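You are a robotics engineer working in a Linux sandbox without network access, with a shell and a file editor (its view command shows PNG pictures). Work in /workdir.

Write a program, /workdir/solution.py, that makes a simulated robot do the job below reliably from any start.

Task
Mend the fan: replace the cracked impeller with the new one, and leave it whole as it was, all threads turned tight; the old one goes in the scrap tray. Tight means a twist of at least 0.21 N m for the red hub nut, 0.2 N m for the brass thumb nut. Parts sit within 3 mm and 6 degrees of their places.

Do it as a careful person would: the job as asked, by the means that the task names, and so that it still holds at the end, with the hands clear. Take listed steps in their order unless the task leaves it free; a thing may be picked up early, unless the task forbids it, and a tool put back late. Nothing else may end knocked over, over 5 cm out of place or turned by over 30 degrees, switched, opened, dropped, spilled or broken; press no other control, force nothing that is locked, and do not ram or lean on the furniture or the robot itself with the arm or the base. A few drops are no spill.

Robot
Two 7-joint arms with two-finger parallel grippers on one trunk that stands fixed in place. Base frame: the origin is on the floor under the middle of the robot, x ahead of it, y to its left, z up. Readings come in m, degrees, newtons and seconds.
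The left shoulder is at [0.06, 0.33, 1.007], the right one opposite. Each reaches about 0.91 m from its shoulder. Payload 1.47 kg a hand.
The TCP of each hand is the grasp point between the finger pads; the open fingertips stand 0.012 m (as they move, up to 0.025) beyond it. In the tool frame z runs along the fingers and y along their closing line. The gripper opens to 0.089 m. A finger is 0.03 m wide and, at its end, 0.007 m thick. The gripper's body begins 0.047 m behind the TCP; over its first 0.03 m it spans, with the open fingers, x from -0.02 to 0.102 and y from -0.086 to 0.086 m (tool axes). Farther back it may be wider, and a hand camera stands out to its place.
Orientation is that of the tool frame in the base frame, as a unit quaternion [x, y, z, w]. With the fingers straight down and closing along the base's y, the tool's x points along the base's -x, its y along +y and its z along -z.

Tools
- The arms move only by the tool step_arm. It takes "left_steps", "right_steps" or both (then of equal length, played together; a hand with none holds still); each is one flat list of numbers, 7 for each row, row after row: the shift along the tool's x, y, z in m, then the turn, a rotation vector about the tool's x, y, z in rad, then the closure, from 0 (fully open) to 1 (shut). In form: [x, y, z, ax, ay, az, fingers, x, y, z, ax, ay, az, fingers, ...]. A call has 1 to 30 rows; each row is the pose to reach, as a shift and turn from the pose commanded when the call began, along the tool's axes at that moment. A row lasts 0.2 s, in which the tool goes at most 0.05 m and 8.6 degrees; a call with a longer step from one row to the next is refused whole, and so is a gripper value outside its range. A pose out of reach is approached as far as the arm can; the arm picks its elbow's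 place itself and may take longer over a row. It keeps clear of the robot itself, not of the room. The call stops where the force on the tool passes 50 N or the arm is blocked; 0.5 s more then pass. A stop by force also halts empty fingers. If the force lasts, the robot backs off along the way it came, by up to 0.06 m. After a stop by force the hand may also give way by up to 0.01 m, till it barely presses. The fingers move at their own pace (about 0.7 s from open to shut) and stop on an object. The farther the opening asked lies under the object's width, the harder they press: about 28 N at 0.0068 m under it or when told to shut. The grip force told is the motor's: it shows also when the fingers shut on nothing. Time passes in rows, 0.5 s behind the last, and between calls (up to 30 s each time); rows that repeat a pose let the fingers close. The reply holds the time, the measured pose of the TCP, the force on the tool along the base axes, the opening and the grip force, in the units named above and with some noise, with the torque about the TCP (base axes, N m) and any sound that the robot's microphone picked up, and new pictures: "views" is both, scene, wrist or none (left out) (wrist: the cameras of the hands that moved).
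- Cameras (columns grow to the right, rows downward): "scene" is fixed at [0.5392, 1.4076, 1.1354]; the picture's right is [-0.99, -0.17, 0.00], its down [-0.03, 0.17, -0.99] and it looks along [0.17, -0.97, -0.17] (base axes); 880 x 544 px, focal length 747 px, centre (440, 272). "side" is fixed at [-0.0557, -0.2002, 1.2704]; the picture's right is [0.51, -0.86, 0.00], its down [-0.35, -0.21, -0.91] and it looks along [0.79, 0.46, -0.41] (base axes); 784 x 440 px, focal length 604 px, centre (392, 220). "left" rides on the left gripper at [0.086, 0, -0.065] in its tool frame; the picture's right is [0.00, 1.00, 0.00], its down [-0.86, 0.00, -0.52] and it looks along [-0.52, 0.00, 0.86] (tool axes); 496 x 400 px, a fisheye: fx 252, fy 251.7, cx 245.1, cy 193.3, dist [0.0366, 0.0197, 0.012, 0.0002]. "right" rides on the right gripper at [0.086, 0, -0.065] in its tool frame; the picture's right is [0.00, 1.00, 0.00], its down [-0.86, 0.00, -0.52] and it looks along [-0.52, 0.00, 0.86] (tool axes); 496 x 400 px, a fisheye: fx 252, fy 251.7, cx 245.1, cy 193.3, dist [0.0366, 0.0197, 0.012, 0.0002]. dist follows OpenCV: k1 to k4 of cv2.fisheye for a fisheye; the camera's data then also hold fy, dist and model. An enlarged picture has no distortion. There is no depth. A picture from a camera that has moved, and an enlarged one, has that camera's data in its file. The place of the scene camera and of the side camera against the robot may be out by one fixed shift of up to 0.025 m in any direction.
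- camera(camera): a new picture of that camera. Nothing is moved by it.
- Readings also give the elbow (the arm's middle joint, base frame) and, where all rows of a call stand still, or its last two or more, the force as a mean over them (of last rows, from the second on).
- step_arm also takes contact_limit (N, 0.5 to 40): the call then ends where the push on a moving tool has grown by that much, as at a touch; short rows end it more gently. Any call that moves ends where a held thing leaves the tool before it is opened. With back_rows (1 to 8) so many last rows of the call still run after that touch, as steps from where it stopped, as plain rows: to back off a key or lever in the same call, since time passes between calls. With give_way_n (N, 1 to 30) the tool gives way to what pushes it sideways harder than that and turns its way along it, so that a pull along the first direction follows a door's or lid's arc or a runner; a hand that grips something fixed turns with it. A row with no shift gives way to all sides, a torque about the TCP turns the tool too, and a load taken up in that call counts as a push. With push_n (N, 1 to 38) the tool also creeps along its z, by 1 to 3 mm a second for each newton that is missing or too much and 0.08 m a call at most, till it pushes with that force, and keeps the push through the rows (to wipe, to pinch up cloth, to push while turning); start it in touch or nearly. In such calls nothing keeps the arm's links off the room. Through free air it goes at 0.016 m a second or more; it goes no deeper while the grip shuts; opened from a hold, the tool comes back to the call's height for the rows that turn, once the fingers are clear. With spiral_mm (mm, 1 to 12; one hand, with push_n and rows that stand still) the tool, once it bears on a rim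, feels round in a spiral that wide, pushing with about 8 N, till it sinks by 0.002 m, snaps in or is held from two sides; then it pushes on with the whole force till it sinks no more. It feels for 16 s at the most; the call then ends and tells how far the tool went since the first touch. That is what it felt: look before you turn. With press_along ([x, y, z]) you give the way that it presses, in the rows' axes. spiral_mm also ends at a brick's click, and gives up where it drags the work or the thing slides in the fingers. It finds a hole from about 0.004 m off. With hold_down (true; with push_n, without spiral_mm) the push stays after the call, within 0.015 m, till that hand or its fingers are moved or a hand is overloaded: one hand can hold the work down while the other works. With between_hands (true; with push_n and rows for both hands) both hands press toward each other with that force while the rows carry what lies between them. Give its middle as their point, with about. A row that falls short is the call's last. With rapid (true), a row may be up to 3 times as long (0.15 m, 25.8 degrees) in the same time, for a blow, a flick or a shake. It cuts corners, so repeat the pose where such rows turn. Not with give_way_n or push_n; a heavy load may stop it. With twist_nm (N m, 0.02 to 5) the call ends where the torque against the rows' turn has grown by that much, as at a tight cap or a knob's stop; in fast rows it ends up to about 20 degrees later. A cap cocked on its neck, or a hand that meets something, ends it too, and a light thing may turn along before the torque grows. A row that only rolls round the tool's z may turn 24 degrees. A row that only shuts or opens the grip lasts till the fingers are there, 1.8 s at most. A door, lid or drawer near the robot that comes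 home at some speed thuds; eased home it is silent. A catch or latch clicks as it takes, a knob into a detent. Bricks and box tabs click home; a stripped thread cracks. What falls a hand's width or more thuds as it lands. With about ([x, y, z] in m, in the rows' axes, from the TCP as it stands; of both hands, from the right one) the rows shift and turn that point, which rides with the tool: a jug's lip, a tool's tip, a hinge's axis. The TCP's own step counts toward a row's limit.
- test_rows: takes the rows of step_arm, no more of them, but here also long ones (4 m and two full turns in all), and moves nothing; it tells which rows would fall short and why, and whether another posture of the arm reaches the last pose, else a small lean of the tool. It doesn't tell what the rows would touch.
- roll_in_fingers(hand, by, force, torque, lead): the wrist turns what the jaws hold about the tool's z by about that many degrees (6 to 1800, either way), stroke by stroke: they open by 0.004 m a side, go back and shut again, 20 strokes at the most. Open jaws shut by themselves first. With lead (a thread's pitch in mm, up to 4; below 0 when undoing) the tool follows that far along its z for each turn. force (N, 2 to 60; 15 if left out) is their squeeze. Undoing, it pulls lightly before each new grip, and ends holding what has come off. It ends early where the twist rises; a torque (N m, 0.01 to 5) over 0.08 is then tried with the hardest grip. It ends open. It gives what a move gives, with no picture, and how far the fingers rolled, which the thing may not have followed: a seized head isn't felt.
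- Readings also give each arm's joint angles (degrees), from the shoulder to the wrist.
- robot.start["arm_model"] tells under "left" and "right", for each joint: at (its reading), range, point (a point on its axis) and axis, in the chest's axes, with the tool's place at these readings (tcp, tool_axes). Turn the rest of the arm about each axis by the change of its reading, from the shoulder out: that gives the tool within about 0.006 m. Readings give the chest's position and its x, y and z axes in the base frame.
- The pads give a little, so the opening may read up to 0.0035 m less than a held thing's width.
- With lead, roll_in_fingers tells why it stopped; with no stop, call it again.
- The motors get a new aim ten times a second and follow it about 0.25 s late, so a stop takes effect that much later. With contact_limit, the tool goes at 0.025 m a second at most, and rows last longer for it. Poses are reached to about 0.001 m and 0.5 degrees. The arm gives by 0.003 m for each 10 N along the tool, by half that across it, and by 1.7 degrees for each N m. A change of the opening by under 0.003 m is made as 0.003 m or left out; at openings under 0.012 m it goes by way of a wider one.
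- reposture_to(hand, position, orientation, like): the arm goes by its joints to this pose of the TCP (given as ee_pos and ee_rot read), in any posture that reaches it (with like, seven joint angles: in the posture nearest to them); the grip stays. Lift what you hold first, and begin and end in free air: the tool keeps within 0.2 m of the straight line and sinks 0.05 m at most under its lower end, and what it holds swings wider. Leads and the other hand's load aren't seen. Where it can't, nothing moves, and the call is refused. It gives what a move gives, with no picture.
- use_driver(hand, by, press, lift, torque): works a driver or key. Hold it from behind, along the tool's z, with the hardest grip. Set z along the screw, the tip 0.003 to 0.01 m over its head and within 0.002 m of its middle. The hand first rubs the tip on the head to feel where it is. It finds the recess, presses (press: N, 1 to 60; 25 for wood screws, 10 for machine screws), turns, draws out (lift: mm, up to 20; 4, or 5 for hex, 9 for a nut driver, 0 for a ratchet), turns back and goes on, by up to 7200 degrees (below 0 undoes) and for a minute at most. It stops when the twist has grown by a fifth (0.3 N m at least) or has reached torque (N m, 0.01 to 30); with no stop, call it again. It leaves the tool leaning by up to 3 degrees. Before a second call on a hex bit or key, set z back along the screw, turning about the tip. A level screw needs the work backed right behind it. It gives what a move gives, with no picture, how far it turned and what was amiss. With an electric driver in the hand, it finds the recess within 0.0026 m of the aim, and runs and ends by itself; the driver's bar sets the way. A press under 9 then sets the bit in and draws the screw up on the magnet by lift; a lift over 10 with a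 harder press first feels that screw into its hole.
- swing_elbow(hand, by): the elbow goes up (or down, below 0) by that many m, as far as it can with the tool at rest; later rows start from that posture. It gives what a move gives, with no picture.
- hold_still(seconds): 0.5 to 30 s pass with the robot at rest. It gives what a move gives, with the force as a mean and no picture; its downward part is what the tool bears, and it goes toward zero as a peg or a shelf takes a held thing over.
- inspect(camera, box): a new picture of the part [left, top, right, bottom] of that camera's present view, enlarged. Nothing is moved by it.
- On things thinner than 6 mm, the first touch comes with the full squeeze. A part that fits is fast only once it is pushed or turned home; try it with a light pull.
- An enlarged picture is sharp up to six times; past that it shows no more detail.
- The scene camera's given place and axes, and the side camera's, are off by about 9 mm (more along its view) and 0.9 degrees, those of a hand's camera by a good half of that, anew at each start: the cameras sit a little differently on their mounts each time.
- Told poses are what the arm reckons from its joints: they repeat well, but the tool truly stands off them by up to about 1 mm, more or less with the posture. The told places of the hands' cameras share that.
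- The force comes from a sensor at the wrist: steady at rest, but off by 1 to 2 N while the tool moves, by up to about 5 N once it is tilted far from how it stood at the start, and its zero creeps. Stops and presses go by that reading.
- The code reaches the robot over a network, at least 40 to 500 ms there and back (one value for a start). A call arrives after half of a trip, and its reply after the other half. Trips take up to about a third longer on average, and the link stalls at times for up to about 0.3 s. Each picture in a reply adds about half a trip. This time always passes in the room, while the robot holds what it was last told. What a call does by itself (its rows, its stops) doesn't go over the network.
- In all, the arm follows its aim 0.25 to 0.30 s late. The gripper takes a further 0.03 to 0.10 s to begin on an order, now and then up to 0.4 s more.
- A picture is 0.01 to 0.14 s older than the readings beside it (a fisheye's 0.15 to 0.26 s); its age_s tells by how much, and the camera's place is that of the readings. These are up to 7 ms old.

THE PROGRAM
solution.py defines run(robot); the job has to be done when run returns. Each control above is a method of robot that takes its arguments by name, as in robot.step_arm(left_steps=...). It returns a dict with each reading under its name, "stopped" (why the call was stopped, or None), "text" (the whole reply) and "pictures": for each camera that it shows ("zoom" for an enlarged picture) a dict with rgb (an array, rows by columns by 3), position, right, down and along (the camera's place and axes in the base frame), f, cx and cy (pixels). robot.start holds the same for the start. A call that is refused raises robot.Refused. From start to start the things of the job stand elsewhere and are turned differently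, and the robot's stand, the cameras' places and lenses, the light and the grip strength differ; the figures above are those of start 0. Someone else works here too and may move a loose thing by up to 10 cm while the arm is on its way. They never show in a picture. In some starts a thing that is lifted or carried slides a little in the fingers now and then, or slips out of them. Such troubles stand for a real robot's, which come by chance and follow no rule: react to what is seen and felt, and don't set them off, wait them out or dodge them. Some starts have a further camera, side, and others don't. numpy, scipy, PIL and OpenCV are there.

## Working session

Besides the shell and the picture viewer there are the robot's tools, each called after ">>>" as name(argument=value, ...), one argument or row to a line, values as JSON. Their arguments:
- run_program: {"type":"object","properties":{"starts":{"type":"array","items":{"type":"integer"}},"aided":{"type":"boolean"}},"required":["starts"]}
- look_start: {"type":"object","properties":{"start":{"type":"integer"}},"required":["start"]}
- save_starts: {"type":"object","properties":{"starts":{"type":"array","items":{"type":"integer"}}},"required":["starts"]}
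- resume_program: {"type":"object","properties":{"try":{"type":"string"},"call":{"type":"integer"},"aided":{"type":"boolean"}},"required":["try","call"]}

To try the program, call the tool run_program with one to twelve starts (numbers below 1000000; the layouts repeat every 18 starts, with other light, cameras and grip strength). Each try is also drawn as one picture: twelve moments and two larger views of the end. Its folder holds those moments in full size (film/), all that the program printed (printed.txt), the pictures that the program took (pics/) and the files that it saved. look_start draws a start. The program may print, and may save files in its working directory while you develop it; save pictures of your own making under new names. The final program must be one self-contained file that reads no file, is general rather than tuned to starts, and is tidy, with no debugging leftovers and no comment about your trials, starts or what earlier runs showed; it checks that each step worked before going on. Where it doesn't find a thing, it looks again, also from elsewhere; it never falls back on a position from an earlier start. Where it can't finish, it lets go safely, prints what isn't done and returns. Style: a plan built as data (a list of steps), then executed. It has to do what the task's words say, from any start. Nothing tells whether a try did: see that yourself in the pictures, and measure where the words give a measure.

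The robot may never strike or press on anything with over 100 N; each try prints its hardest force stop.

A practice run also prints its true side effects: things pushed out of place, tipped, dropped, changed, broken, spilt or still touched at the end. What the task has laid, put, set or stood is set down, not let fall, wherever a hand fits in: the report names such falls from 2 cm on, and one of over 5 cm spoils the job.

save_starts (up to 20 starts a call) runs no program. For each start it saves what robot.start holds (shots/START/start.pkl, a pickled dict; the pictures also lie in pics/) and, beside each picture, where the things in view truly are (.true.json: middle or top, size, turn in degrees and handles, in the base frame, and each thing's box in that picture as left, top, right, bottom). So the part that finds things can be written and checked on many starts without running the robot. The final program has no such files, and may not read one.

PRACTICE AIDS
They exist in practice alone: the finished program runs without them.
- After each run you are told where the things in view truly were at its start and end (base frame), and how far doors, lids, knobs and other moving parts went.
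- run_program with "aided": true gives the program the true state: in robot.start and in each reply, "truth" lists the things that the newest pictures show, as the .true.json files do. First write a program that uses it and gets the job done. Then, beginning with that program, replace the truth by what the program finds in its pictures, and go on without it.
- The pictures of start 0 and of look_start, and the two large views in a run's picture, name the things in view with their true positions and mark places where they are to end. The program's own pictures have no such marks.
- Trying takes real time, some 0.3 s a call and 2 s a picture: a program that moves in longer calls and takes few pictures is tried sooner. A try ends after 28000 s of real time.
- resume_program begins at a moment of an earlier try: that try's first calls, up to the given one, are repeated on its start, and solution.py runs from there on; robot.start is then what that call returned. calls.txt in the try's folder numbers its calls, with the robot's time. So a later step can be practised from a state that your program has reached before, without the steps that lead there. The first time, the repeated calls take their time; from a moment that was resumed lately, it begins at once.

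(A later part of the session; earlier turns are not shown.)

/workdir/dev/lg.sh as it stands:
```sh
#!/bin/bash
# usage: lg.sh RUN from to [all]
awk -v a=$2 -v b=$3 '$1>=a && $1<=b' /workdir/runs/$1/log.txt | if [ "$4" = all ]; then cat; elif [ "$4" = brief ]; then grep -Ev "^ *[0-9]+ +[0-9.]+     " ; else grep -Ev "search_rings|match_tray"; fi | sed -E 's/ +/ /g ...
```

>>> run_program(
  starts=[7,15,26,10,18,19,27,34,20,30,31,46],
  aided=true,
)

```text
start 7: the program ran to its end; ended at 1301 s after 727 calls; force stops 0; side effects: none; picture: runs/026_start7/film.png
truly, at the start (base frame, m): fan motor middle [0.654, 0.142, 0.806], turned -98.0 degrees; new impeller middle [0.541, -0.157, 0.754], turned 30.0 degrees; fan guard middle [0.663, 0.141, 0.866], turned -98.0 degrees; red hub nut middle [0.654, 0.142, 0.835], turned -98.0 degrees; brass thumb nut middle [0.737, 0.13, 0.867], turned -98.0 degrees; brass thumb nut middle [0.623, 0.22, 0.867], turned -98.0 degrees; brass thumb nut middle [0.602, 0.076, 0.867], turned -98.0 degrees; cracked impeller middle [0.654, 0.143, 0.814], turned -98.0 degrees; scrap top [0.736, -0.095, 0.744], turned -90.0 degrees
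truly, at the end (base frame, m): fan motor middle [0.647, 0.144, 0.806], turned -91.0 degrees; new impeller middle [0.647, 0.144, 0.814], turned 51.0 degrees; fan guard middle [0.656, 0.144, 0.866], turned -91.0 degrees; red hub nut middle [0.647, 0.144, 0.835], turned -146.0 degrees; brass thumb nut middle [0.731, 0.142, 0.867], turned -97.0 degrees; brass thumb nut middle [0.607, 0.218, 0.867], turned -133.0 degrees; brass thumb nut middle [0.603, 0.072, 0.867], turned -136.0 degrees; cracked impeller middle [0.739, -0.094, 0.758], turned -104.0 degrees; scrap top [0.736, -0.095, 0.744], turned -90.0 degrees; yellow lead middle [0.582, -0.49, 0.743]; yellow plug middle [0.71, -0.52, 0.748], turned -90.0 degrees; yellow plug middle [0.71, -0.46, 0.748], turned -90.0 degrees
The hub nut bears 0.39 N m.
The first thumb nut bears 0.34 N m.
The second thumb nut bears 0.36 N m.
The third thumb nut bears 0.32 N m.
push fan back: the fan does not go back to its place
push fan back: the fan does not go back to its place
push fan back: the fan does not go back to its place
push fan back: the fan does not go back to its place
push fan back: the fan does not go back to its place
Not done: push fan back; look over; withdraw

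start 15: the program ran to its end; ended at 996 s after 552 calls; force stops 0; side effects: none; picture: runs/026_start15/film.png
truly, at the start (base frame, m): fan motor middle [0.626, 0.197, 0.806], turned -133.0 degrees; new impeller middle [0.478, -0.053, 0.754], turned 39.0 degrees; fan guard middle [0.632, 0.191, 0.866], turned -133.0 degrees; red hub nut middle [0.626, 0.197, 0.835], turned -133.0 degrees; brass thumb nut middle [0.687, 0.139, 0.867], turned -133.0 degrees; brass thumb nut middle [0.645, 0.278, 0.867], turned -133.0 degrees; brass thumb nut middle [0.545, 0.172, 0.867], turned -133.0 degrees; cracked impeller middle [0.626, 0.197, 0.814], turned -133.0 degrees; scrap top [0.686, -0.095, 0.744], turned -90.0 degrees; scrap tray middle [0.686, -0.095, 0.755], turned -90.0 degrees
truly, at the end (base frame, m): fan motor middle [0.625, 0.197, 0.806], turned -133.0 degrees; new impeller middle [0.625, 0.196, 0.814], turned 82.0 degrees; fan guard middle [0.631, 0.19, 0.866], turned -133.0 degrees; red hub nut middle [0.625, 0.197, 0.835], turned 152.0 degrees; brass thumb nut middle [0.686, 0.139, 0.867], turned 173.0 degrees; brass thumb nut middle [0.644, 0.278, 0.867], turned 163.0 degrees; brass thumb nut middle [0.544, 0.172, 0.867], turned 149.0 degrees; cracked impeller middle [0.687, -0.095, 0.758], turned -153.0 degrees; scrap top [0.686, -0.095, 0.744], turned -90.0 degrees; yellow lead middle [0.532, -0.49, 0.743]; yellow plug middle [0.66, -0.52, 0.748], turned -90.0 degrees; yellow plug middle [0.66, -0.46, 0.748], turned -90.0 degrees
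unscrew third thumb nut: row 2 steps farther than a row can; nothing moved
The hub nut bears 0.33 N m.
The first thumb nut bears 0.30 N m.
The second thumb nut bears 0.30 N m.
The third thumb nut bears 0.29 N m.
The fan is mended.

start 26: the program ran to its end; ended at 1081 s after 531 calls; force stops 0; side effects: none; picture: runs/026_start26/film.png
truly, at the start (base frame, m): fan motor middle [0.48, 0.031, 0.806], turned -109.0 degrees; new impeller middle [0.356, -0.231, 0.754], turned -58.0 degrees; fan guard middle [0.488, 0.029, 0.866], turned -109.0 degrees; red hub nut middle [0.48, 0.031, 0.835], turned -109.0 degrees; brass thumb nut middle [0.56, 0.004, 0.867], turned -109.0 degrees; brass thumb nut middle [0.464, 0.114, 0.867], turned -109.0 degrees; brass thumb nut middle [0.417, -0.024, 0.867], turned -109.0 degrees; cracked impeller middle [0.48, 0.032, 0.814], turned -109.0 degrees; scrap top [0.586, -0.195, 0.744], turned -90.0 degrees; scrap tray middle [0.586, -0.195, 0.755], turned -90.0 degrees
truly, at the end (base frame, m): fan motor middle [0.479, 0.032, 0.806], turned -109.0 degrees; new impeller middle [0.48, 0.033, 0.814], turned -37.0 degrees; fan guard middle [0.488, 0.029, 0.866], turned -108.0 degrees; red hub nut middle [0.479, 0.032, 0.835], turned 161.0 degrees; brass thumb nut middle [0.559, 0.005, 0.867], turned -169.0 degrees; brass thumb nut middle [0.463, 0.114, 0.867], turned -160.0 degrees; brass thumb nut middle [0.416, -0.024, 0.867], turned -169.0 degrees; cracked impeller middle [0.589, -0.192, 0.758], turned -109.0 degrees; scrap top [0.586, -0.195, 0.744], turned -90.0 degrees; yellow plug middle [0.56, -0.56, 0.748], turned -90.0 degrees; yellow lead middle [0.432, -0.59, 0.743]; yellow plug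 middle [0.56, -0.62, 0.748], turned -90.0 degrees
The hub nut bears 0.30 N m.
The first thumb nut bears 0.29 N m.
put on second thumb nut: the second thumb nut is no longer where it was
The second thumb nut bears 0.31 N m.
The third thumb nut bears 0.32 N m.
The fan is mended.

start 10: the program ran to its end; ended at 1759 s after 1363 calls; force stops 0; side effects: cf nut is still touched; picture: runs/026_start10/film.png
truly, at the start (base frame, m): fan motor middle [0.524, 0.16, 0.806], turned -17.0 degrees; new impeller middle [0.398, -0.143, 0.754], turned 120.0 degrees; fan guard middle [0.526, 0.169, 0.866], turned -17.0 degrees; red hub nut middle [0.524, 0.16, 0.835], turned -17.0 degrees; brass thumb nut middle [0.548, 0.241, 0.867], turned -17.0 degrees; brass thumb nut middle [0.442, 0.141, 0.867], turned -17.0 degrees; brass thumb nut middle [0.581, 0.099, 0.867], turned -17.0 degrees; cracked impeller middle [0.523, 0.16, 0.814], turned -17.0 degrees; scrap top [0.586, -0.095, 0.744], turned -90.0 degrees; scrap tray middle [0.586, -0.095, 0.755], turned -90.0 degrees
truly, at the end (base frame, m): fan motor middle [0.523, 0.16, 0.806], turned -17.0 degrees; new impeller middle [0.523, 0.16, 0.814], turned 126.0 degrees; fan guard middle [0.526, 0.168, 0.866], turned -17.0 degrees; red hub nut middle [0.523, 0.16, 0.835], turned -77.0 degrees; brass thumb nut middle [0.547, 0.241, 0.867], turned -129.0 degrees; brass thumb nut middle [0.072, 0.084, 0.147], turned -174.0 degrees; brass thumb nut middle [0.58, 0.099, 0.867], turned -136.0 degrees; cracked impeller middle [0.586, -0.096, 0.758], turned -36.0 degrees; scrap top [0.586, -0.095, 0.744], turned -90.0 degrees; yellow lead middle [0.432, -0.49, 0.743]; yellow plug middle [0.56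, -0.46, 0.748], turned -90.0 degrees; yellow plug middle [0.56, -0.52, 0.748], turned -90.0 degrees
unscrew third thumb nut: row 2 steps farther than a row can; nothing moved
put on new impeller: the new impeller slipped out of the fingers
The hub nut bears 0.30 N m.
put on guard: the guard does not go on
The first thumb nut bears 0.34 N m.
The second thumb nut bears 0.34 N m.
put on third thumb nut: the third thumb nut slipped out of the fingers
letting go: the third thumb nut is not to be found
letting go: the third thumb nut is not to be found
put on third thumb nut: the third thumb nut is not to be found
letting go: the third thumb nut is not to be found
letting go: the third thumb nut is not to be found
put on third thumb nut: the third thumb nut is not to be found
letting go: the third thumb nut is not to be found
letting go: the third thumb nut is not to be found
put on third thumb nut: the third thumb nut is not to be found
letting go: the third thumb nut is not to be found
letting go: the third thumb nut is not to be found
put on third thumb nut: the third thumb nut is not to be found
letting go: the third thumb nut is not to be found
letting go: the third thumb nut is not to be found
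Not done: put on third thumb nut; tighten third thumb nut; push fan back; look over; withdraw

start 18: the program ran to its end; ended at 1030 s after 557 calls; force stops 0; side effects: none; picture: runs/026_start18/film.png
truly, at the start (base frame, m): fan motor middle [0.667, 0.301, 0.806], turned -47.0 degrees; new impeller middle [0.599, 0.025, 0.754], turned -100.0 degrees; fan guard middle [0.674, 0.307, 0.866], turned -47.0 degrees; red hub nut middle [0.667, 0.301, 0.835], turned -47.0 degrees; brass thumb nut middle [0.729, 0.358, 0.867], turned -47.0 degrees; brass thumb nut middle [0.587, 0.326, 0.867], turned -47.0 degrees; brass thumb nut middle [0.686, 0.219, 0.867], turned -47.0 degrees; cracked impeller middle [0.667, 0.301, 0.814], turned -47.0 degrees; scrap top [0.786, -0.045, 0.744], turned -90.0 degrees
truly, at the end (base frame, m): fan motor middle [0.667, 0.301, 0.806], turned -47.0 degrees; new impeller middle [0.667, 0.301, 0.814], turned -48.0 degrees; fan guard middle [0.674, 0.306, 0.866], turned -47.0 degrees; red hub nut middle [0.667, 0.301, 0.835], turned -102.0 degrees; brass thumb nut middle [0.729, 0.357, 0.867], turned -99.0 degrees; brass thumb nut middle [0.587, 0.326, 0.867], turned -125.0 degrees; brass thumb nut middle [0.685, 0.219, 0.867], turned -122.0 degrees; cracked impeller middle [0.789, -0.045, 0.758], turned -77.0 degrees; scrap top [0.786, -0.045, 0.744], turned -90.0 degrees; yellow lead middle [0.632, -0.44, 0.743]
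The hub nut bears 0.36 N m.
The first thumb nut bears 0.30 N m.
The second thumb nut bears 0.29 N m.
The third thumb nut bears 0.30 N m.
The fan is mended.

start 19: the program ran to its end; ended at 1306 s after 754 calls; force stops 0; side effects: none; picture: runs/026_start19/film.png
truly, at the start (base frame, m): fan motor middle [0.689, 0.176, 0.806], turned -103.0 degrees; new impeller middle [0.546, -0.194, 0.754], turned -110.0 degrees; fan guard middle [0.697, 0.174, 0.866], turned -103.0 degrees; red hub nut middle [0.689, 0.176, 0.835], turned -103.0 degrees; brass thumb nut middle [0.771, 0.158, 0.867], turned -103.0 degrees; brass thumb nut middle [0.664, 0.256, 0.867], turned -103.0 degrees; brass thumb nut middle [0.632, 0.115, 0.867], turned -103.0 degrees; cracked impeller middle [0.689, 0.177, 0.814], turned -103.0 degrees; scrap top [0.736, -0.145, 0.744], turned -90.0 degrees
truly, at the end (base frame, m): fan motor middle [0.681, 0.175, 0.806], turned -98.0 degrees; new impeller middle [0.681, 0.175, 0.814], turned -99.0 degrees; fan guard middle [0.69, 0.173, 0.866], turned -98.0 degrees; red hub nut middle [0.681, 0.175, 0.835], turned -173.0 degrees; brass thumb nut middle [0.764, 0.163, 0.867], turned -142.0 degrees; brass thumb nut middle [0.65, 0.253, 0.867], turned -159.0 degrees; brass thumb nut middle [0.629, 0.109, 0.867], turned -169.0 degrees; cracked impeller middle [0.739, -0.147, 0.758], turned -131.0 degrees; scrap top [0.736, -0.145, 0.744], turned -90.0 degrees; yellow lead middle [0.582, -0.54, 0.743]; yellow plug middle [0.71, -0.51, 0.748], turned -90.0 degrees; yellow plug middle [0.71, -0.57, 0.748], turned -90.0 degrees
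The hub nut bears 0.40 N m.
The first thumb nut bears 0.29 N m.
The second thumb nut bears 0.32 N m.
The third thumb nut bears 0.31 N m.
push fan back: the fan does not go back to its place
push fan back: the fan does not go back to its place
push fan back: the fan does not go back to its place
push fan back: the fan does not go back to its place
push fan back: the fan does not go back to its place
Not done: push fan back; look over; withdraw

start 27: the program ran to its end; ended at 1089 s after 520 calls; force stops 0; side effects: none; picture: runs/026_start27/film.png
truly, at the start (base frame, m): fan motor middle [0.559, 0.204, 0.806], turned -41.0 degrees; new impeller middle [0.484, -0.096, 0.754], turned -25.0 degrees; fan guard middle [0.565, 0.211, 0.866], turned -41.0 degrees; red hub nut middle [0.559, 0.204, 0.835], turned -41.0 degrees; brass thumb nut middle [0.615, 0.267, 0.867], turned -41.0 degrees; brass thumb nut middle [0.477, 0.22, 0.867], turned -41.0 degrees; brass thumb nut middle [0.587, 0.125, 0.867], turned -41.0 degrees; cracked impeller middle [0.559, 0.204, 0.814], turned -41.0 degrees; scrap top [0.686, -0.145, 0.744], turned -90.0 degrees
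truly, at the end (base frame, m): fan motor middle [0.559, 0.204, 0.806], turned -41.0 degrees; new impeller middle [0.559, 0.204, 0.814], turned 30.0 degrees; fan guard middle [0.565, 0.211, 0.866], turned -41.0 degrees; red hub nut middle [0.559, 0.204, 0.835], turned -107.0 degrees; brass thumb nut middle [0.614, 0.267, 0.867], turned -104.0 degrees; brass thumb nut middle [0.477, 0.22, 0.867], turned -105.0 degrees; brass thumb nut middle [0.587, 0.125, 0.867], turned -122.0 degrees; cracked impeller middle [0.689, -0.144, 0.758], turned -71.0 degrees; scrap top [0.686, -0.145, 0.744], turned -90.0 degrees; yellow lead middle [0.532, -0.54, 0.743]; yellow plug middle [0.66, -0.51, 0.748], turned -90.0 degrees; yellow plug middle [0.66, -0.57, 0.748], turned -90.0 degrees
The hub nut bears 0.42 N m.
The first thumb nut bears 0.30 N m.
The second thumb nut bears 0.34 N m.
The third thumb nut bears 0.32 N m.
The fan is mended.

start 34: the program ran to its end; ended at 1398 s after 832 calls; force stops 0; side effects: none; picture: runs/026_start34/film.png
truly, at the start (base frame, m): fan motor middle [0.626, 0.063, 0.806], turned -80.0 degrees; new impeller middle [0.43, -0.167, 0.754], turned 2.0 degrees; fan guard middle [0.634, 0.064, 0.866], turned -80.0 degrees; red hub nut middle [0.626, 0.063, 0.835], turned -80.0 degrees; brass thumb nut middle [0.708, 0.078, 0.867], turned -80.0 degrees; brass thumb nut middle [0.571, 0.127, 0.867], turned -80.0 degrees; brass thumb nut middle [0.597, -0.016, 0.867], turned -80.0 degrees; cracked impeller middle [0.626, 0.063, 0.814], turned -80.0 degrees; scrap top [0.636, -0.195, 0.744], turned -90.0 degrees; scrap tray middle [0.636, -0.195, 0.755], turned -90.0 degrees
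truly, at the end (base frame, m): fan motor middle [0.618, 0.069, 0.806], turned -78.0 degrees; new impeller middle [0.618, 0.069, 0.814], turned -13.0 degrees; fan guard middle [0.628, 0.07, 0.866], turned -78.0 degrees; red hub nut middle [0.618, 0.069, 0.835], turned -155.0 degrees; brass thumb nut middle [0.7, 0.086, 0.867], turned -71.0 degrees; brass thumb nut middle [0.562, 0.131, 0.867], turned 132.0 degrees; brass thumb nut middle [0.593, -0.011, 0.867], turned -141.0 degrees; cracked impeller middle [0.639, -0.195, 0.758], turned -99.0 degrees; scrap top [0.636, -0.195, 0.744], turned -90.0 degrees; yellow lead middle [0.482, -0.59, 0.743]; yellow plug middle [0.61, -0.56, 0.748], turned -90.0 degrees; yellow plug middle [0.61, -0.62, 0.748], turned -90.0 degrees
unscrew second thumb nut: the second thumb nut slipped out of the fingers
put on hub nut: the hub nut slipped out of the fingers
The hub nut bears 0.38 N m.
put on guard: the guard is no longer where it was
The first thumb nut bears 0.30 N m.
The second thumb nut bears 0.31 N m.
The third thumb nut bears 0.32 N m.
push fan back: the fan does not go back to its place
push fan back: the fan does not go back to its place
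push fan back: the fan does not go back to its place
push fan back: the fan does not go back to its place
push fan back: the fan does not go back to its place
Not done: push fan back; look over; withdraw

start 20: the program ran to its end; ended at 1398 s after 821 calls; force stops 0; side effects: none; picture: runs/026_start20/film.png
truly, at the start (base frame, m): fan motor middle [0.63, 0.061, 0.806], turned -137.0 degrees; new impeller middle [0.492, -0.209, 0.754], turned -5.0 degrees; fan guard middle [0.636, 0.054, 0.866], turned -137.0 degrees; red hub nut middle [0.63, 0.061, 0.835], turned -137.0 degrees; brass thumb nut middle [0.688, -0.001, 0.867], turned -137.0 degrees; brass thumb nut middle [0.655, 0.141, 0.867], turned -137.0 degrees; brass thumb nut middle [0.548, 0.042, 0.867], turned -137.0 degrees; cracked impeller middle [0.63, 0.061, 0.814], turned -137.0 degrees; scrap top [0.686, -0.245, 0.744], turned -90.0 degrees
truly, at the end (base frame, m): fan motor middle [0.624, 0.065, 0.806], turned -144.0 degrees; new impeller middle [0.624, 0.065, 0.814], turned -1.0 degrees; fan guard middle [0.63, 0.058, 0.866], turned -144.0 degrees; red hub nut middle [0.624, 0.065, 0.835], turned 172.0 degrees; brass thumb nut middle [0.673, -0.003, 0.867], turned 164.0 degrees; brass thumb nut middle [0.658, 0.142, 0.867], turned -132.0 degrees; brass thumb nut middle [0.54, 0.057, 0.867], turned 153.0 degrees; cracked impeller middle [0.69, -0.242, 0.758], turned -120.0 degrees; scrap top [0.686, -0.245, 0.744], turned -90.0 degrees; yellow lead middle [0.532, -0.64, 0.743]; yellow plug middle [0.66, -0.61, 0.748], turned -90.0 degrees
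The hub nut bears 0.34 N m.
The first thumb nut bears 0.29 N m.
put on second thumb nut: the second thumb nut slipped out of the fingers
The second thumb nut bears 0.29 N m.
The third thumb nut bears 0.29 N m.
push fan back: the fan does not go back to its place
push fan back: the fan does not go back to its place
push fan back: the fan does not go back to its place
push fan back: the fan does not go back to its place
push fan back: the fan does not go back to its place
Not done: push fan back; look over; withdraw

start 30: the program ran to its end; ended at 1331 s after 794 calls; force stops 0; side effects: none; picture: runs/026_start30/film.png
truly, at the start (base frame, m): fan motor middle [0.69, 0.063, 0.806], turned -97.0 degrees; new impeller middle [0.537, -0.244, 0.754], turned -43.0 degrees; fan guard middle [0.699, 0.062, 0.866], turned -97.0 degrees; red hub nut middle [0.69, 0.063, 0.835], turned -97.0 degrees; brass thumb nut middle [0.773, 0.053, 0.867], turned -97.0 degrees; brass thumb nut middle [0.657, 0.14, 0.867], turned -97.0 degrees; brass thumb nut middle [0.64, -0.004, 0.867], turned -97.0 degrees; cracked impeller middle [0.69, 0.064, 0.814], turned -97.0 degrees; scrap top [0.736, -0.245, 0.744], turned -90.0 degrees
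truly, at the end (base frame, m): fan motor middle [0.683, 0.067, 0.806], turned -88.0 degrees; new impeller middle [0.683, 0.067, 0.814], turned -17.0 degrees; fan guard middle [0.692, 0.067, 0.866], turned -87.0 degrees; red hub nut middle [0.683, 0.067, 0.835], turned -149.0 degrees; brass thumb nut middle [0.767, 0.07, 0.867], turned -151.0 degrees; brass thumb nut middle [0.638, 0.138, 0.867], turned -140.0 degrees; brass thumb nut middle [0.644, -0.008, 0.867], turned -143.0 degrees; cracked impeller middle [0.737, -0.242, 0.758], turned -103.0 degrees; scrap top [0.736, -0.245, 0.744], turned -90.0 degrees; yellow lead middle [0.582, -0.64, 0.743]
The hub nut bears 0.47 N m.
The first thumb nut bears 0.30 N m.
The second thumb nut bears 0.30 N m.
The third thumb nut bears 0.35 N m.
push fan back: the fan does not go back to its place
push fan back: the fan does not go back to its place
push fan back: the fan does not go back to its place
push fan back: the fan does not go back to its place
push fan back: the fan does not go back to its place
Not done: push fan back; look over; withdraw

start 31: the program ran to its end; ended at 1280 s after 783 calls; force stops 0; side effects: none; picture: runs/026_start31/film.png
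truly, at the start (base frame, m): fan motor middle [0.656, 0.119, 0.806], turned -65.0 degrees; new impeller middle [0.462, -0.16, 0.754], turned 65.0 degrees; fan guard middle [0.664, 0.123, 0.866], turned -65.0 degrees; red hub nut middle [0.656, 0.119, 0.835], turned -65.0 degrees; brass thumb nut middle [0.732, 0.155, 0.867], turned -65.0 degrees; brass thumb nut middle [0.587, 0.167, 0.867], turned -65.0 degrees; brass thumb nut middle [0.649, 0.035, 0.867], turned -65.0 degrees; cracked impeller middle [0.656, 0.119, 0.814], turned -65.0 degrees; scrap top [0.686, -0.245, 0.744], turned -90.0 degrees
truly, at the end (base frame, m): fan motor middle [0.649, 0.12, 0.806], turned -62.0 degrees; new impeller middle [0.649, 0.12, 0.814], turned 82.0 degrees; fan guard middle [0.657, 0.124, 0.866], turned -61.0 degrees; red hub nut middle [0.649, 0.12, 0.835], turned -115.0 degrees; brass thumb nut middle [0.723, 0.159, 0.867], turned -105.0 degrees; brass thumb nut middle [0.578, 0.164, 0.867], turned -106.0 degrees; brass thumb nut middle [0.646, 0.036, 0.867], turned -104.0 degrees; cracked impeller middle [0.689, -0.244, 0.758], turned -34.0 degrees; scrap top [0.686, -0.245, 0.744], turned -90.0 degrees; yellow lead middle [0.532, -0.64, 0.743]; yellow plug middle [0.66, -0.61, 0.748], turned -90.0 degrees
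The hub nut bears 0.33 N m.
The first thumb nut bears 0.29 N m.
The second thumb nut bears 0.33 N m.
The third thumb nut bears 0.30 N m.
push fan back: the fan does not go back to its place
push fan back: the fan does not go back to its place
push fan back: the fan does not go back to its place
push fan back: the fan does not go back to its place
push fan back: the fan does not go back to its place
Not done: push fan back; look over; withdraw

start 46: the program ran to its end; ended at 1070 s after 566 calls; force stops 0; side effects: none; picture: runs/026_start46/film.png
truly, at the start (base frame, m): fan motor middle [0.524, 0.16, 0.806], turned -17.0 degrees; new impeller middle [0.398, -0.143, 0.754], turned 120.0 degrees; fan guard middle [0.526, 0.169, 0.866], turned -17.0 degrees; red hub nut middle [0.524, 0.16, 0.835], turned -17.0 degrees; brass thumb nut middle [0.548, 0.241, 0.867], turned -17.0 degrees; brass thumb nut middle [0.442, 0.141, 0.867], turned -17.0 degrees; brass thumb nut middle [0.581, 0.099, 0.867], turned -17.0 degrees; cracked impeller middle [0.523, 0.16, 0.814], turned -17.0 degrees; scrap top [0.586, -0.095, 0.744], turned -90.0 degrees; scrap tray middle [0.586, -0.095, 0.755], turned -90.0 degrees
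truly, at the end (base frame, m): fan motor middle [0.522, 0.161, 0.806], turned -17.0 degrees; new impeller middle [0.523, 0.16, 0.814], turned 123.0 degrees; fan guard middle [0.525, 0.169, 0.866], turned -17.0 degrees; red hub nut middle [0.522, 0.161, 0.835], turned -78.0 degrees; brass thumb nut middle [0.547, 0.241, 0.867], turned -60.0 degrees; brass thumb nut middle [0.441, 0.142, 0.867], turned -76.0 degrees; brass thumb nut middle [0.58, 0.1, 0.867], turned -128.0 degrees; cracked impeller middle [0.588, -0.095, 0.758], turned -37.0 degrees; scrap top [0.586, -0.095, 0.744], turned -90.0 degrees; yellow lead middle [0.432, -0.49, 0.743]; yellow plug middle [0.56, -0.52, 0.748], turned -90.0 degrees; yellow plug middle [0.56, -0.46, 0.748], turned -90.0 degrees
set aside second thumb nut: the second thumb nut slipped out of the fingers
unscrew third thumb nut: row 2 steps farther than a row can; nothing moved
The hub nut bears 0.30 N m.
The first thumb nut bears 0.29 N m.
The second thumb nut bears 0.29 N m.
put on third thumb nut: the third thumb nut slipped out of the fingers
The third thumb nut bears 0.30 N m.
The fan is mended.
```

```bash
cd /workdir; grep -n "TROUBLE\|REFUSED" runs/026_start*/log.txt | grep -v "does not go back\|not to be found" | cut -c1-200; grep -n "STEP ('push_fan_back\|STEP ('draw_fan" runs/026_start{7,19,34,20,30,31}/log.txt
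```

```text
runs/026_start10/log.txt:195: 129  264.5 REFUSED step_arm row 2 steps farther than a row can; nothing moved
runs/026_start10/log.txt:392: 272  534.2 TROUBLE the new impeller slipped out of the fingers
runs/026_start10/log.txt:567: 389  743.5 TROUBLE the guard does not go on
runs/026_start10/log.txt:792: 541 1019.9 TROUBLE the third thumb nut slipped out of the fingers
runs/026_start15/log.txt:194: 128  253.4 REFUSED step_arm row 2 steps farther than a row can; nothing moved
runs/026_start20/log.txt:688: 469  900.0 TROUBLE the second thumb nut slipped out of the fingers
runs/026_start26/log.txt:591: 404  842.4 TROUBLE the second thumb nut is no longer where it was
runs/026_start34/log.txt:187: 128  258.0 TROUBLE the second thumb nut slipped out of the fingers
runs/026_start34/log.txt:470: 324  644.2 TROUBLE the hub nut slipped out of the fingers
runs/026_start34/log.txt:576: 394  769.6 TROUBLE the guard is no longer where it was
runs/026_start46/log.txt:174: 116  239.9 TROUBLE the second thumb nut slipped out of the fingers
runs/026_start46/log.txt:228: 150  286.8 REFUSED step_arm row 2 steps farther than a row can; nothing moved
runs/026_start46/log.txt:725: 496  949.0 TROUBLE the third thumb nut slipped out of the fingers
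runs/026_start7/log.txt:64:  42   63.3 STEP ('draw_fan_near', None)
runs/026_start7/log.txt:727: 500 1012.5 STEP ('push_fan_back', None)
runs/026_start19/log.txt:64:  42   62.5 STEP ('draw_fan_near', None)
runs/026_start19/log.txt:753: 527 1013.5 STEP ('push_fan_back', None)
runs/026_start34/log.txt:65:  43   61.8 STEP ('draw_fan_near', None)
runs/026_start34/log.txt:867: 605 1141.7 STEP ('push_fan_back', None)
runs/026_start20/log.txt:65:  43   63.5 STEP ('draw_fan_near', None)
runs/026_start20/log.txt:856: 594 1124.0 STEP ('push_fan_back', None)
runs/026_start30/log.txt:64:  42   60.3 STEP ('draw_fan_near', None)
runs/026_start30/log.txt:819: 567 1061.8 STEP ('push_fan_back', None)
runs/026_start31/log.txt:67:  45   61.0 STEP ('draw_fan_near', None)
runs/026_start31/log.txt:808: 556 1035.6 STEP ('push_fan_back', None)
```

```bash
cd /workdir; dev/lg.sh 026_start7 42 60; echo; dev/lg.sh 026_start7 500 535; echo; dev/lg.sh 026_start15 118 136
```

```text
 42 63.3 find_tray [ 0.738 -0.0931 0.77 ] | scrap tray [0.736, -0.095] top 0.77 yaw -90.0 tilt 0
 42 63.3 STEP ('draw_fan_near', None)
 43 65.8 l 7 [0.6237 0.1545 0.9803] yaw -17.6 lean 0.0 J 57.5 17.3 w 0.0499 F [-0.4, -0.6, 0.4] Tz -0.01 
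 44 65.8 fit_guard 0.79 [0.6545 0.1428 0.8759]
 44 65.8 examine guard True guess [0.662 0.1429 0.876 ] -> [0.6545 0.1428 0.8759] spin -8.4 | fan guard [0.663, 0.141] top 0.876 yaw -98.0 tilt 0
 44 65.8 settle_fan [0.6545 0.1428 0.74 ] -8.413566749466746
 45 67.4 l 2 [0.6166 0.1555 0.98 ] yaw -17.1 lean 0.1 J 58.1 17.9 w 0.0499 F [0.1, 0.0, 0.0] Tz 0.0 
 46 67.4 fit_guard 0.77 [0.6547 0.143 0.8757]
 46 67.4 examine guard True guess [0.6545 0.1428 0.8759] -> [0.6547 0.143 0.8757] spin -8.4 | fan guard [0.663, 0.141] top 0.876 yaw -98.0 tilt 0
 47 70.2 l 8 [0.6551 0.1421 0.94 ] yaw -68.5 lean -0.1 J 60.7 -29.9 w 0.0499 F [-0.3, 0.0, 0.1] Tz 0.0 
 48 71.3 l 2 [0.6547 0.1431 0.9176] yaw -68.4 lean -0.2 J 59.8 -28.8 w 0.0499 F [-0.1, -0.3, 0.0] Tz 0.0 
 49 71.3 fit_guard 0.58 [0.6548 0.1427 0.8759]
 49 71.3 examine guard True guess [0.6547 0.143 0.8757] -> [0.6548 0.1427 0.8759] spin -8.4 | fan guard [0.663, 0.141] top 0.876 yaw -98.0 tilt 0
 50 72.6 l 2 [0.6548 0.143 0.9054] yaw -68.4 lean -0.1 J 60.7 -28.3 w 0.0499 F [-0.1, -0.5, 0.1] Tz 0.0 
 51 74.7 l 7 [0.6545 0.1426 0.8882] yaw -68.4 lean -0.1 J 59.8 -27.8 w 0.0499 F [-0.2, -0.3, 0.2] Tz 0.0 {'cl': 5} 
 52 76.0 l 1 [0.6548 0.1419 0.8885] yaw -68.5 lean -0.3 J 59.6 -27.6 w 0.0371 F [0.0, -2.4, 0.0] Tz 0.05 
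 53 78.1 l 7 [0.6263 0.152 0.8886] yaw -67.8 lean 0.1 J 62.1 -25.3 w 0.0371 F [13.7, -0.4, -2.6] Tz 0.1 
 54 79.6 l 1 [0.6264 0.1522 0.8885] yaw -67.8 lean 0.1 J 62.0 -25.4 w 0.0472 F [-0.1, -0.3, 0.3] Tz 0.0 
 55 80.8 l 3 [0.6205 0.148 0.9399] yaw -68.2 lean -0.4 J 64.1 -28.1 w 0.0472 F [0.0, -0.2, 0.0] Tz 0.0 
 56 81.9 l 2 [0.6265 0.152 0.9397] yaw -67.8 lean 0.1 J 63.7 -28.1 w 0.0472 F [-0.5, -0.2, 0.0] Tz 0.0 
 57 84.2 l 8 [0.5882 0.1647 0.9799] yaw -17.6 lean 0.4 J 61.6 16.2 w 0.0503 F [-0.3, -0.3, -0.1] Tz 0.0 
 58 84.2 fit_guard 0.76 [0.6269 0.152 0.8761]
 58 84.2 examine guard True guess [0.6262 0.1526 0.876 ] -> [0.6269 0.152 0.8761] spin -5.2 | fan guard [0.635, 0.151] top 0.876 yaw -95.0 tilt 0
 58 84.2 settle_fan [0.6269 0.152 0.74 ] -5.222372213156369
 58 84.2 STEP ('make_room', None)
 58 84.2 allot_spot guard [0.625 0.43 0.74 ]
 58 84.2 allot_spot first thumb nut [ 0.515 -0.01 0.74 ]
 58 84.2 allot_spot second thumb nut [0.515 0.315 0.74 ]
 58 84.2 allot_spot third thumb nut [ 0.575 -0.035 0.74 ]
 58 84.2 allot_spot hub nut [0.515 0.545 0.74 ]
 58 84.2 STEP ('unscrew', 'first thumb nut')
 59 86.6 l 5 [0.7098 0.1446 0.94 ] yaw -16.2 lean -0.2 J 45.9 13.4 w 0.0374 F [-0.1, -0.2, 0.2] Tz -0.01 

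 500 1012.5 l 3 [0.5777 0.0838 0.9401] yaw 49.4 lean -0.2 J 10.3 77.4 w 0.0347 F [-0.5, 0.0, -0.1] Tz 0.0 
 500 1012.5 STEP ('push_fan_back', None)
 501 1015.2 l 10 [0.5879 0.1637 0.9805] yaw -17.7 lean 0.4 J 15.8 3.1 w 0.0495 F [-0.5, -0.1, 0.0] Tz 0.0 
 502 1015.2 fit_guard 0.78 [0.6267 0.1523 0.8759]
 502 1015.2 examine guard True guess [0.6265 0.1521 0.876 ] -> [0.6267 0.1523 0.8759] spin -4.7 | fan guard [0.635, 0.151] top 0.876 yaw -95.0 tilt 0
 503 1018.0 l 8 [0.6268 0.1529 0.9391] yaw -64.7 lean 0.0 J 23.6 -40.5 w 0.0495 F [-0.6, -0.1, 0.0] Tz 0.0 
 504 1019.1 l 2 [0.6268 0.1522 0.9184] yaw -64.6 lean -0.1 J 23.1 -39.8 w 0.0495 F [-0.6, -0.5, -0.1] Tz -0.01 
 505 1019.1 fit_guard 0.61 [0.6268 0.152 0.8763]
 505 1019.1 examine guard True guess [0.6267 0.1523 0.8759] -> [0.6268 0.152 0.8763] spin -4.7 | fan guard [0.635, 0.151] top 0.876 yaw -95.0 tilt 0
 506 1020.4 l 2 [0.6271 0.1522 0.9066] yaw -64.6 lean 0.0 J 23.0 -39.6 w 0.0495 F [-0.4, 0.1, 0.1] Tz 0.0 
 507 1022.7 l 8 [0.6271 0.1515 0.8882] yaw -64.6 lean 0.0 J 22.6 -39.2 w 0.0495 F [-0.3, -0.1, 0.3] Tz 0.0 {'cl': 5} 
 508 1024.3 l 1 [0.6269 0.1514 0.8883] yaw -64.6 lean 0.0 J 22.6 -39.3 w 0.0371 F [-0.6, 0.5, 1.1] Tz -0.27 
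 509 1026.2 l 6 [0.6481 0.1423 0.8878] yaw -64.5 lean -0.6 J 21.9 -38.9 w 0.0371 F [-16.3, 3.2, 5.3] Tz 0.12 
 510 1027.7 l 1 [0.648 0.1423 0.8878] yaw -64.5 lean -0.6 J 21.9 -39.0 w 0.0476 F [-0.2, 0.1, 0.1] Tz -0.01 
 511 1029.0 l 3 [0.6532 0.1425 0.9399] yaw -64.5 lean 0.1 J 22.1 -39.4 w 0.0476 F [-0.4, 0.0, -0.1] Tz -0.01 
 512 1030.1 l 2 [0.6479 0.1426 0.9399] yaw -64.5 lean -0.7 J 22.1 -39.3 w 0.0476 F [-0.2, -0.2, 0.1] Tz 0.0 
 513 1032.4 l 8 [0.6101 0.1546 0.9807] yaw -17.7 lean -0.2 J 15.9 3.7 w 0.0503 F [-0.4, -0.1, 0.1] Tz -0.01 
 514 1032.4 fit_guard 0.78 [0.647 0.1442 0.8761]
 514 1032.4 examine guard True guess [0.6476 0.1429 0.8758] -> [0.647 0.1442 0.8761] spin -1.2 | fan guard [0.655, 0.144] top 0.876 yaw -91.0 tilt 0
 514 1032.4 settle_fan [0.647 0.1442 0.74 ] -1.161064482118121
 515 1033.9 l 2 [0.609 0.1565 0.9801] yaw -17.7 lean -0.2 J 15.9 3.4 w 0.0503 F [0.1, -0.2, 0.1] Tz -0.01 
 516 1033.9 fit_guard 0.79 [0.647 0.1447 0.8758]
 516 1033.9 examine guard True guess [0.647 0.1442 0.8761] -> [0.647 0.1447 0.8758] spin -1.1 | fan guard [0.655, 0.144] top 0.876 yaw -91.0 tilt 0
 517 1036.5 l 7 [0.6468 0.1449 0.9391] yaw -61.1 lean -0.2 J 21.0 -36.7 w 0.0503 F [-0.5, -0.3, 0.0] Tz 0.0 
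 518 1037.6 l 2 [0.6472 0.1448 0.918 ] yaw -60.9 lean -0.2 J 20.7 -36.4 w 0.0503 F [-0.4, 0.1, 0.1] Tz -0.01 
 519 1037.6 fit_guard 0.60 [0.647 0.1443 0.8759]
 519 1037.6 examine guard True guess [0.647 0.1447 0.8758] -> [0.647 0.1443 0.8759] spin -1.0 | fan guard [0.655, 0.144] top 0.876 yaw -91.0 tilt 0
 520 1039.1 l 2 [0.6467 0.1443 0.9067] yaw -61.0 lean -0.2 J 20.7 -36.5 w 0.0503 F [-0.2, 0.0, 0.3] Tz -0.01 
 521 1041.3 l 8 [0.6477 0.1443 0.8874] yaw -61.0 lean -0.1 J 20.2 -35.9 w 0.0503 F [-0.4, -0.3, -0.1] Tz 0.0 {'cl': 5} 
 522 1043.0 l 1 [0.6468 0.1438 0.8875] yaw -61.2 lean -0.1 J 20.3 -36.0 w 0.0371 F [-1.6, -1.8, 1.0] Tz -0.19 
 523 1044.2 l 3 [0.6477 0.1436 0.8876] yaw -61.3 lean -0.9 J 20.2 -36.2 w 0.0371 F [-18.6, 2.0, 5.9] Tz -0.07 
 524 1046.2 l 1 [0.6474 0.1437 0.8874] yaw -61.4 lean -0.9 J 20.2 -36.3 w 0.0476 F [-0.4, 0.1, 0.4] Tz 0.0 
 525 1047.4 l 3 [0.6541 0.144 0.9411] yaw -61.0 lean -0.2 J 20.4 -36.8 w 0.0476 F [-0.2, 0.1, 0.1] Tz -0.01 
 526 1048.5 l 2 [0.6469 0.1441 0.9392] yaw -61.5 lean -0.8 J 20.5 -36.8 w 0.0476 F [-0.5, -0.1, 0.0] Tz -0.01 
 527 1050.6 l 7 [0.6089 0.1554 0.9802] yaw -17.6 lean 0.1 J 14.8 3.6 w 0.0503 F [-0.2, -0.4, -0.3] Tz 0.0 
 528 1050.6 fit_guard 0.79 [0.6471 0.1442 0.8758]
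 528 1050.6 examine guard True guess [0.6474 0.144 0.876 ] -> [0.6471 0.1442 0.8758] spin -1.2 | fan guard [0.655, 0.144] top 0.876 yaw -91.0 tilt 0
 528 1050.6 settle_fan [0.6471 0.1442 0.74 ] -1.1514625593798087
 529 1052.2 l 2 [0.6091 0.1567 0.9791] yaw -17.4 lean -0.1 J 14.7 3.7 w 0.0503 F [-0.1, -0.4, 0.1] Tz 0.0 
 530 1052.2 fit_guard 0.80 [0.6469 0.1444 0.8757]
 530 1052.2 examine guard True guess [0.6471 0.1442 0.8758] -> [0.6469 0.1444 0.8757] spin -1.1 | fan guard [0.655, 0.144] top 0.876 yaw -91.0 tilt 0
 531 1054.8 l 7 [0.6471 0.1444 0.9405] yaw -61.1 lean 0.1 J 20.2 -37.4 w 0.0503 F [-0.2, -0.1, 0.0] Tz 0.0 
 532 1055.9 l 2 [0.6465 0.1447 0.9172] yaw -61.1 lean 0.1 J 19.8 -36.9 w 0.0503 F [-0.3, -0.1, 0.0] Tz -0.01 
 533 1055.9 fit_guard 0.59 [0.6472 0.1445 0.876 ]
 533 1055.9 examine guard True guess [0.6469 0.1444 0.8757] -> [0.6472 0.1445 0.876 ] spin -1.0 | fan guard [0.655, 0.144] top 0.876 yaw -91.0 tilt 0
 534 1057.2 l 2 [0.6473 0.1436 0.9063] yaw -61.1 lean -0.2 J 19.6 -36.7 w 0.0503 F [-0.3, 0.0, -0.2] Tz -0.01 
 535 1059.5 l 8 [0.6477 0.1448 0.8882] yaw -61.1 lean -0.2 J 19.3 -36.5 w 0.0503 F [-0.3, -0.2, 0.1] Tz 0.0 {'cl': 5} 

 118 239.1 l 9 [0.4706 0.3202 0.7669] yaw 50.1 lean -0.4 J -7.0 48.5 w 0.0248 F [0.2, -0.1, 0.0] Tz -0.01 {'cl': 3} stopped in row 6 : TOUCH
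 118 239.1 lower -0.0001
 119 240.1 l 1 [0.4706 0.3202 0.7669] yaw 50.1 lean -0.4 J -7.0 48.5 w 0.0348 F [0.2, 0.0, 0.1] Tz -0.01 
 120 241.8 l 6 [0.4694 0.3206 0.9406] yaw 50.1 lean -0.4 J -7.2 52.1 w 0.0352 F [-0.4, 0.2, -0.4] Tz -0.01 
 120 241.8 STEP ('unscrew', 'third thumb nut')
 121 244.6 l 11 [0.5442 0.1714 0.9394] yaw -18.2 lean -0.0 J 1.0 0.3 w 0.038 F [-0.4, -0.1, -0.2] Tz -0.01 
 123 244.6 fit_rings 1.00 [0.5446 0.1732 0.8746]
 123 244.6 examine third thumb nut True guess [0.5443 0.1722 0.875 ] -> [0.5448 0.1731 0.875 ] spin 0.0 | brass thumb nut [0.545, 0.172] top 0.875 yaw -133.0 tilt 0
 124 249.1 l 18 [0.5446 0.1733 0.9399] yaw 219.9 lean 0.2 J 9.7 -121.2 w 0.038 F [-0.2, -0.1, -0.2] Tz -0.01 
 125 250.1 l 2 [0.5453 0.1727 0.9176] yaw 219.9 lean 0.1 J 9.7 -120.5 w 0.038 F [-0.1, 0.1, -0.1] Tz 0.0 
 126 250.1 fit_rings 0.93 [0.5448 0.173 0.8748]
 126 250.1 examine third thumb nut True guess [0.5448 0.1731 0.875 ] -> [0.5447 0.1729 0.875 ] spin 0.0 | brass thumb nut [0.545, 0.172] top 0.875 yaw -133.0 tilt 0
 127 251.2 l 2 [0.5442 0.1733 0.9057] yaw 219.9 lean 0.1 J 9.7 -120.4 w 0.038 F [-0.6, 0.0, -0.2] Tz 0.0 
 128 253.4 l 8 [0.5444 0.1733 0.8859] yaw 219.9 lean 0.0 J 9.7 -120.3 w 0.038 F [-0.4, -0.2, 0.1] Tz -0.01 {'cl': 5} 
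 128 253.4 REFUSED step_arm row 2 steps farther than a row can; nothing moved
 129 254.2 r 1 [ 0.4791 -0.4904 1.1199] yaw -21.0 lean 0.0 J -13.8 1.1 w 0.0888 F [0.2, 0.2, 0.6] Tz 0.01 
 130 255.2 l 1 [0.5444 0.1733 0.8861] yaw 219.9 lean 0.0 J 9.7 -120.3 w 0.048 F [-0.3, 0.0, 0.0] Tz 0.0 
 131 256.4 l 3 [0.5446 0.1735 0.9407] yaw 219.9 lean 0.0 J 10.0 -121.0 w 0.048 F [0.0, 0.0, 0.2] Tz 0.0 
 132 257.4 r 2 [ 0.4801 -0.4904 1.1201] yaw -21.0 lean 0.0 J -13.8 1.1 w 0.0888 F [0.1, 0.2, 0.5] Tz 0.0 
 133 261.6 l 18 [0.5447 0.1723 0.9389] yaw -17.7 lean -0.2 J 2.4 0.5 w 0.0372 F [-0.2, -0.2, 0.0] Tz 0.0 
 135 261.6 fit_rings 1.00 [0.5446 0.1729 0.8745]
 135 261.6 examine third thumb nut True guess [0.5447 0.1729 0.875 ] -> [0.545 0.1728 0.875 ] spin 0.0 | brass thumb nut [0.545, 0.172] top 0.875 yaw -133.0 tilt 0
 136 266.0 l 18 [0.5449 0.1725 0.9406] yaw 219.6 lean -0.2 J 11.3 -120.8 w 0.0372 F [-0.4, -0.1, 0.1] Tz 0.0 
```

```bash
cd /workdir; dev/lg.sh 026_start10 522 556
```

```text
 522 994.6 l 1 [0.5466 0.2415 0.8886] yaw 76.9 lean -0.2 J -10.9 85.4 w 0.0249 F [0.7, -0.3, -0.5] Tz 0.14 
 523 995.5 l 1 [0.5466 0.2415 0.8886] yaw 73.7 lean -0.2 J -10.6 82.2 w 0.0249 F [0.8, -0.4, -0.8] Tz 0.1 
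 524 996.4 l 1 [0.5466 0.2416 0.8886] yaw 70.6 lean -0.2 J -10.3 79.2 w 0.0243 F [1.0, -0.3, -0.6] Tz 0.04 
 525 997.2 l 1 [0.5467 0.2418 0.8886] yaw 68.1 lean -0.1 J -10.1 76.6 w 0.0243 F [1.3, -0.3, -0.7] Tz 0.12 
 526 998.0 l 1 [0.5469 0.2421 0.8889] yaw 65.3 lean -0.1 J -9.8 73.8 w 0.0239 F [1.4, -0.4, -0.7] Tz 0.21 
 527 998.8 l 1 [0.5467 0.2417 0.8889] yaw 62.3 lean -0.1 J -9.5 70.9 w 0.0243 F [1.0, -0.4, 0.0] Tz 0.34 
 528 999.8 l 1 [0.5467 0.2417 0.8888] yaw 61.8 lean -0.1 J -9.5 70.4 w 0.0348 F [1.0, -0.2, -0.4] Tz 0.0 
 529 1001.0 l 3 [0.5465 0.241 0.94 ] yaw 61.8 lean -0.1 J -9.5 71.1 w 0.0348 F [0.9, -0.4, -0.6] Tz 0.0 
 529 1001.0 STEP ('put_on', 'third thumb nut')
 530 1004.6 l 15 [0.3646 0.05 0.9388] yaw -42.6 lean -0.2 J 6.1 -0.6 w 0.0376 F [0.9, -0.4, -0.6] Tz 0.01 
 532 1004.6 fit_rings 0.99 [0.3653 0.05 0.7547]
 532 1004.6 examine third thumb nut True guess [0.3652 0.0502 0.755 ] -> [0.3654 0.05 0.755 ] spin 134.8 | brass thumb nut [0.366, 0.05] top 0.755 yaw -163.0 tilt 0
 533 1007.5 l 10 [0.3654 0.0503 0.9403] yaw 249.9 lean 0.1 J 2.0 -68.2 w 0.0376 F [0.7, -0.3, -0.5] Tz 0.0 
 534 1009.1 l 5 [0.3662 0.0495 0.7968] yaw 250.0 lean 0.3 J 2.8 -67.5 w 0.0376 F [0.8, -0.4, -0.8] Tz 0.0 
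 535 1009.1 fit_rings 0.91 [0.3655 0.0502 0.7553]
 535 1009.1 examine third thumb nut True guess [0.3654 0.05 0.755 ] -> [0.3656 0.0505 0.755 ] spin 134.8 | brass thumb nut [0.366, 0.05] top 0.755 yaw -163.0 tilt 0
 536 1010.3 l 2 [0.3656 0.0506 0.7855] yaw 250.0 lean 0.3 J 2.8 -67.5 w 0.0376 F [0.7, -0.3, -0.4] Tz 0.0 
 537 1012.5 l 8 [0.3658 0.0507 0.767 ] yaw 250.0 lean 0.3 J -1.1 -68.6 w 0.0376 F [0.6, -0.2, -0.5] Tz 0.01 {'cl': 5} 
 538 1013.5 l 1 [0.3658 0.0507 0.7671] yaw 250.0 lean 0.3 J -1.1 -68.6 w 0.0249 F [0.8, -0.1, -0.4] Tz 0.01 
 539 1015.3 l 6 [0.3655 0.051 0.7707] yaw 250.0 lean 0.3 J -1.1 -68.5 w 0.0249 F [0.8, -0.3, -1.1] Tz 0.01 {'cl': 4} 
 540 1018.5 l 13 [0.3658 0.0503 0.8153] yaw 250.0 lean 0.3 J -0.8 -68.1 w 0.0249 F [0.8, -0.4, -1.2] Tz 0.0 {'cl': 6} 
 541 1019.9 l 5 [0.3651 0.0503 0.9333] yaw 250.0 lean 0.3 J -0.1 -67.8 w 0.0 F [0.8, -0.3, -0.9] Tz 0.0 stopped in row 4 : the held thing left the tool; the commanded p ['heard: thud, thud']
 541 1019.9 TROUBLE the third thumb nut slipped out of the fingers
 542 1020.7 r 1 [ 0.4802 -0.4904 1.1203] yaw -20.7 lean -0.2 J -13.3 0.7 w 0.0887 F [-0.5, -0.5, -0.2] Tz -0.01 
 543 1021.7 l 1 [0.3652 0.0502 0.9334] yaw 250.0 lean 0.3 J -0.1 -67.8 w 0.0101 F [0.7, -0.3, -0.6] Tz 0.0 
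 544 1022.7 l 2 [0.3649 0.0507 0.9401] yaw 250.0 lean 0.3 J -0.1 -67.8 w 0.0101 F [0.6, -0.3, -0.5] Tz 0.0 
 545 1023.7 r 2 [ 0.4802 -0.4904 1.1203] yaw -20.7 lean -0.2 J -13.3 0.7 w 0.0887 F [-0.4, -0.4, 0.0] Tz -0.01 
 546 1026.3 l 10 [0.3652 0.0496 0.94 ] yaw -42.6 lean -0.1 J 5.6 -0.8 w 0.0369 F [0.4, -0.5, -0.6] Tz 0.0 
 547 1026.3 examine third thumb nut False guess [0.365 0.05 0.755] -> [0.365 0.05 0.755] spin 134.8 | new impeller [0.523, 0.16] top 0.828 yaw 126.0 tilt 0
 548 1028.1 l 5 [0.2983 0.1112 1.0597] yaw -42.7 lean 25.2 J 2.7 -2.9 w 0.0369 F [1.1, -0.2, 0.0] Tz -0.04 
 550 1030.9 l 10 [ 0.5757 -0.0842 0.9398] yaw -38.6 lean 0.0 J 3.6 1.3 w 0.0369 F [0.6, -0.5, -0.1] Tz 0.01 
 552 1030.9 fit_rings 0.50 [ 0.5905 -0.0989 0.7881]
 552 1030.9 examine third thumb nut False guess [ 0.575 -0.084 0.755] -> [0.365 0.05 0.755] spin 134.8 | new impeller [0.523, 0.16] top 0.828 yaw 126.0 tilt 0
 553 1032.8 l 4 [ 0.5081 -0.0294 0.9397] yaw -38.6 lean -0.1 J 4.2 1.2 w 0.0369 F [0.6, -0.5, -0.5] Tz 0.0 
 555 1035.4 l 9 [0.2244 0.0792 0.9395] yaw -57.1 lean 0.0 J 9.8 -5.9 w 0.0369 F [0.9, -0.4, -0.8] Tz 0.0 
 556 1035.4 examine third thumb nut False guess [0.225 0.078 0.755] -> [0.365 0.05 0.755] spin 134.8 | new impeller [0.523, 0.16] top 0.828 yaw 126.0 tilt 0
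```

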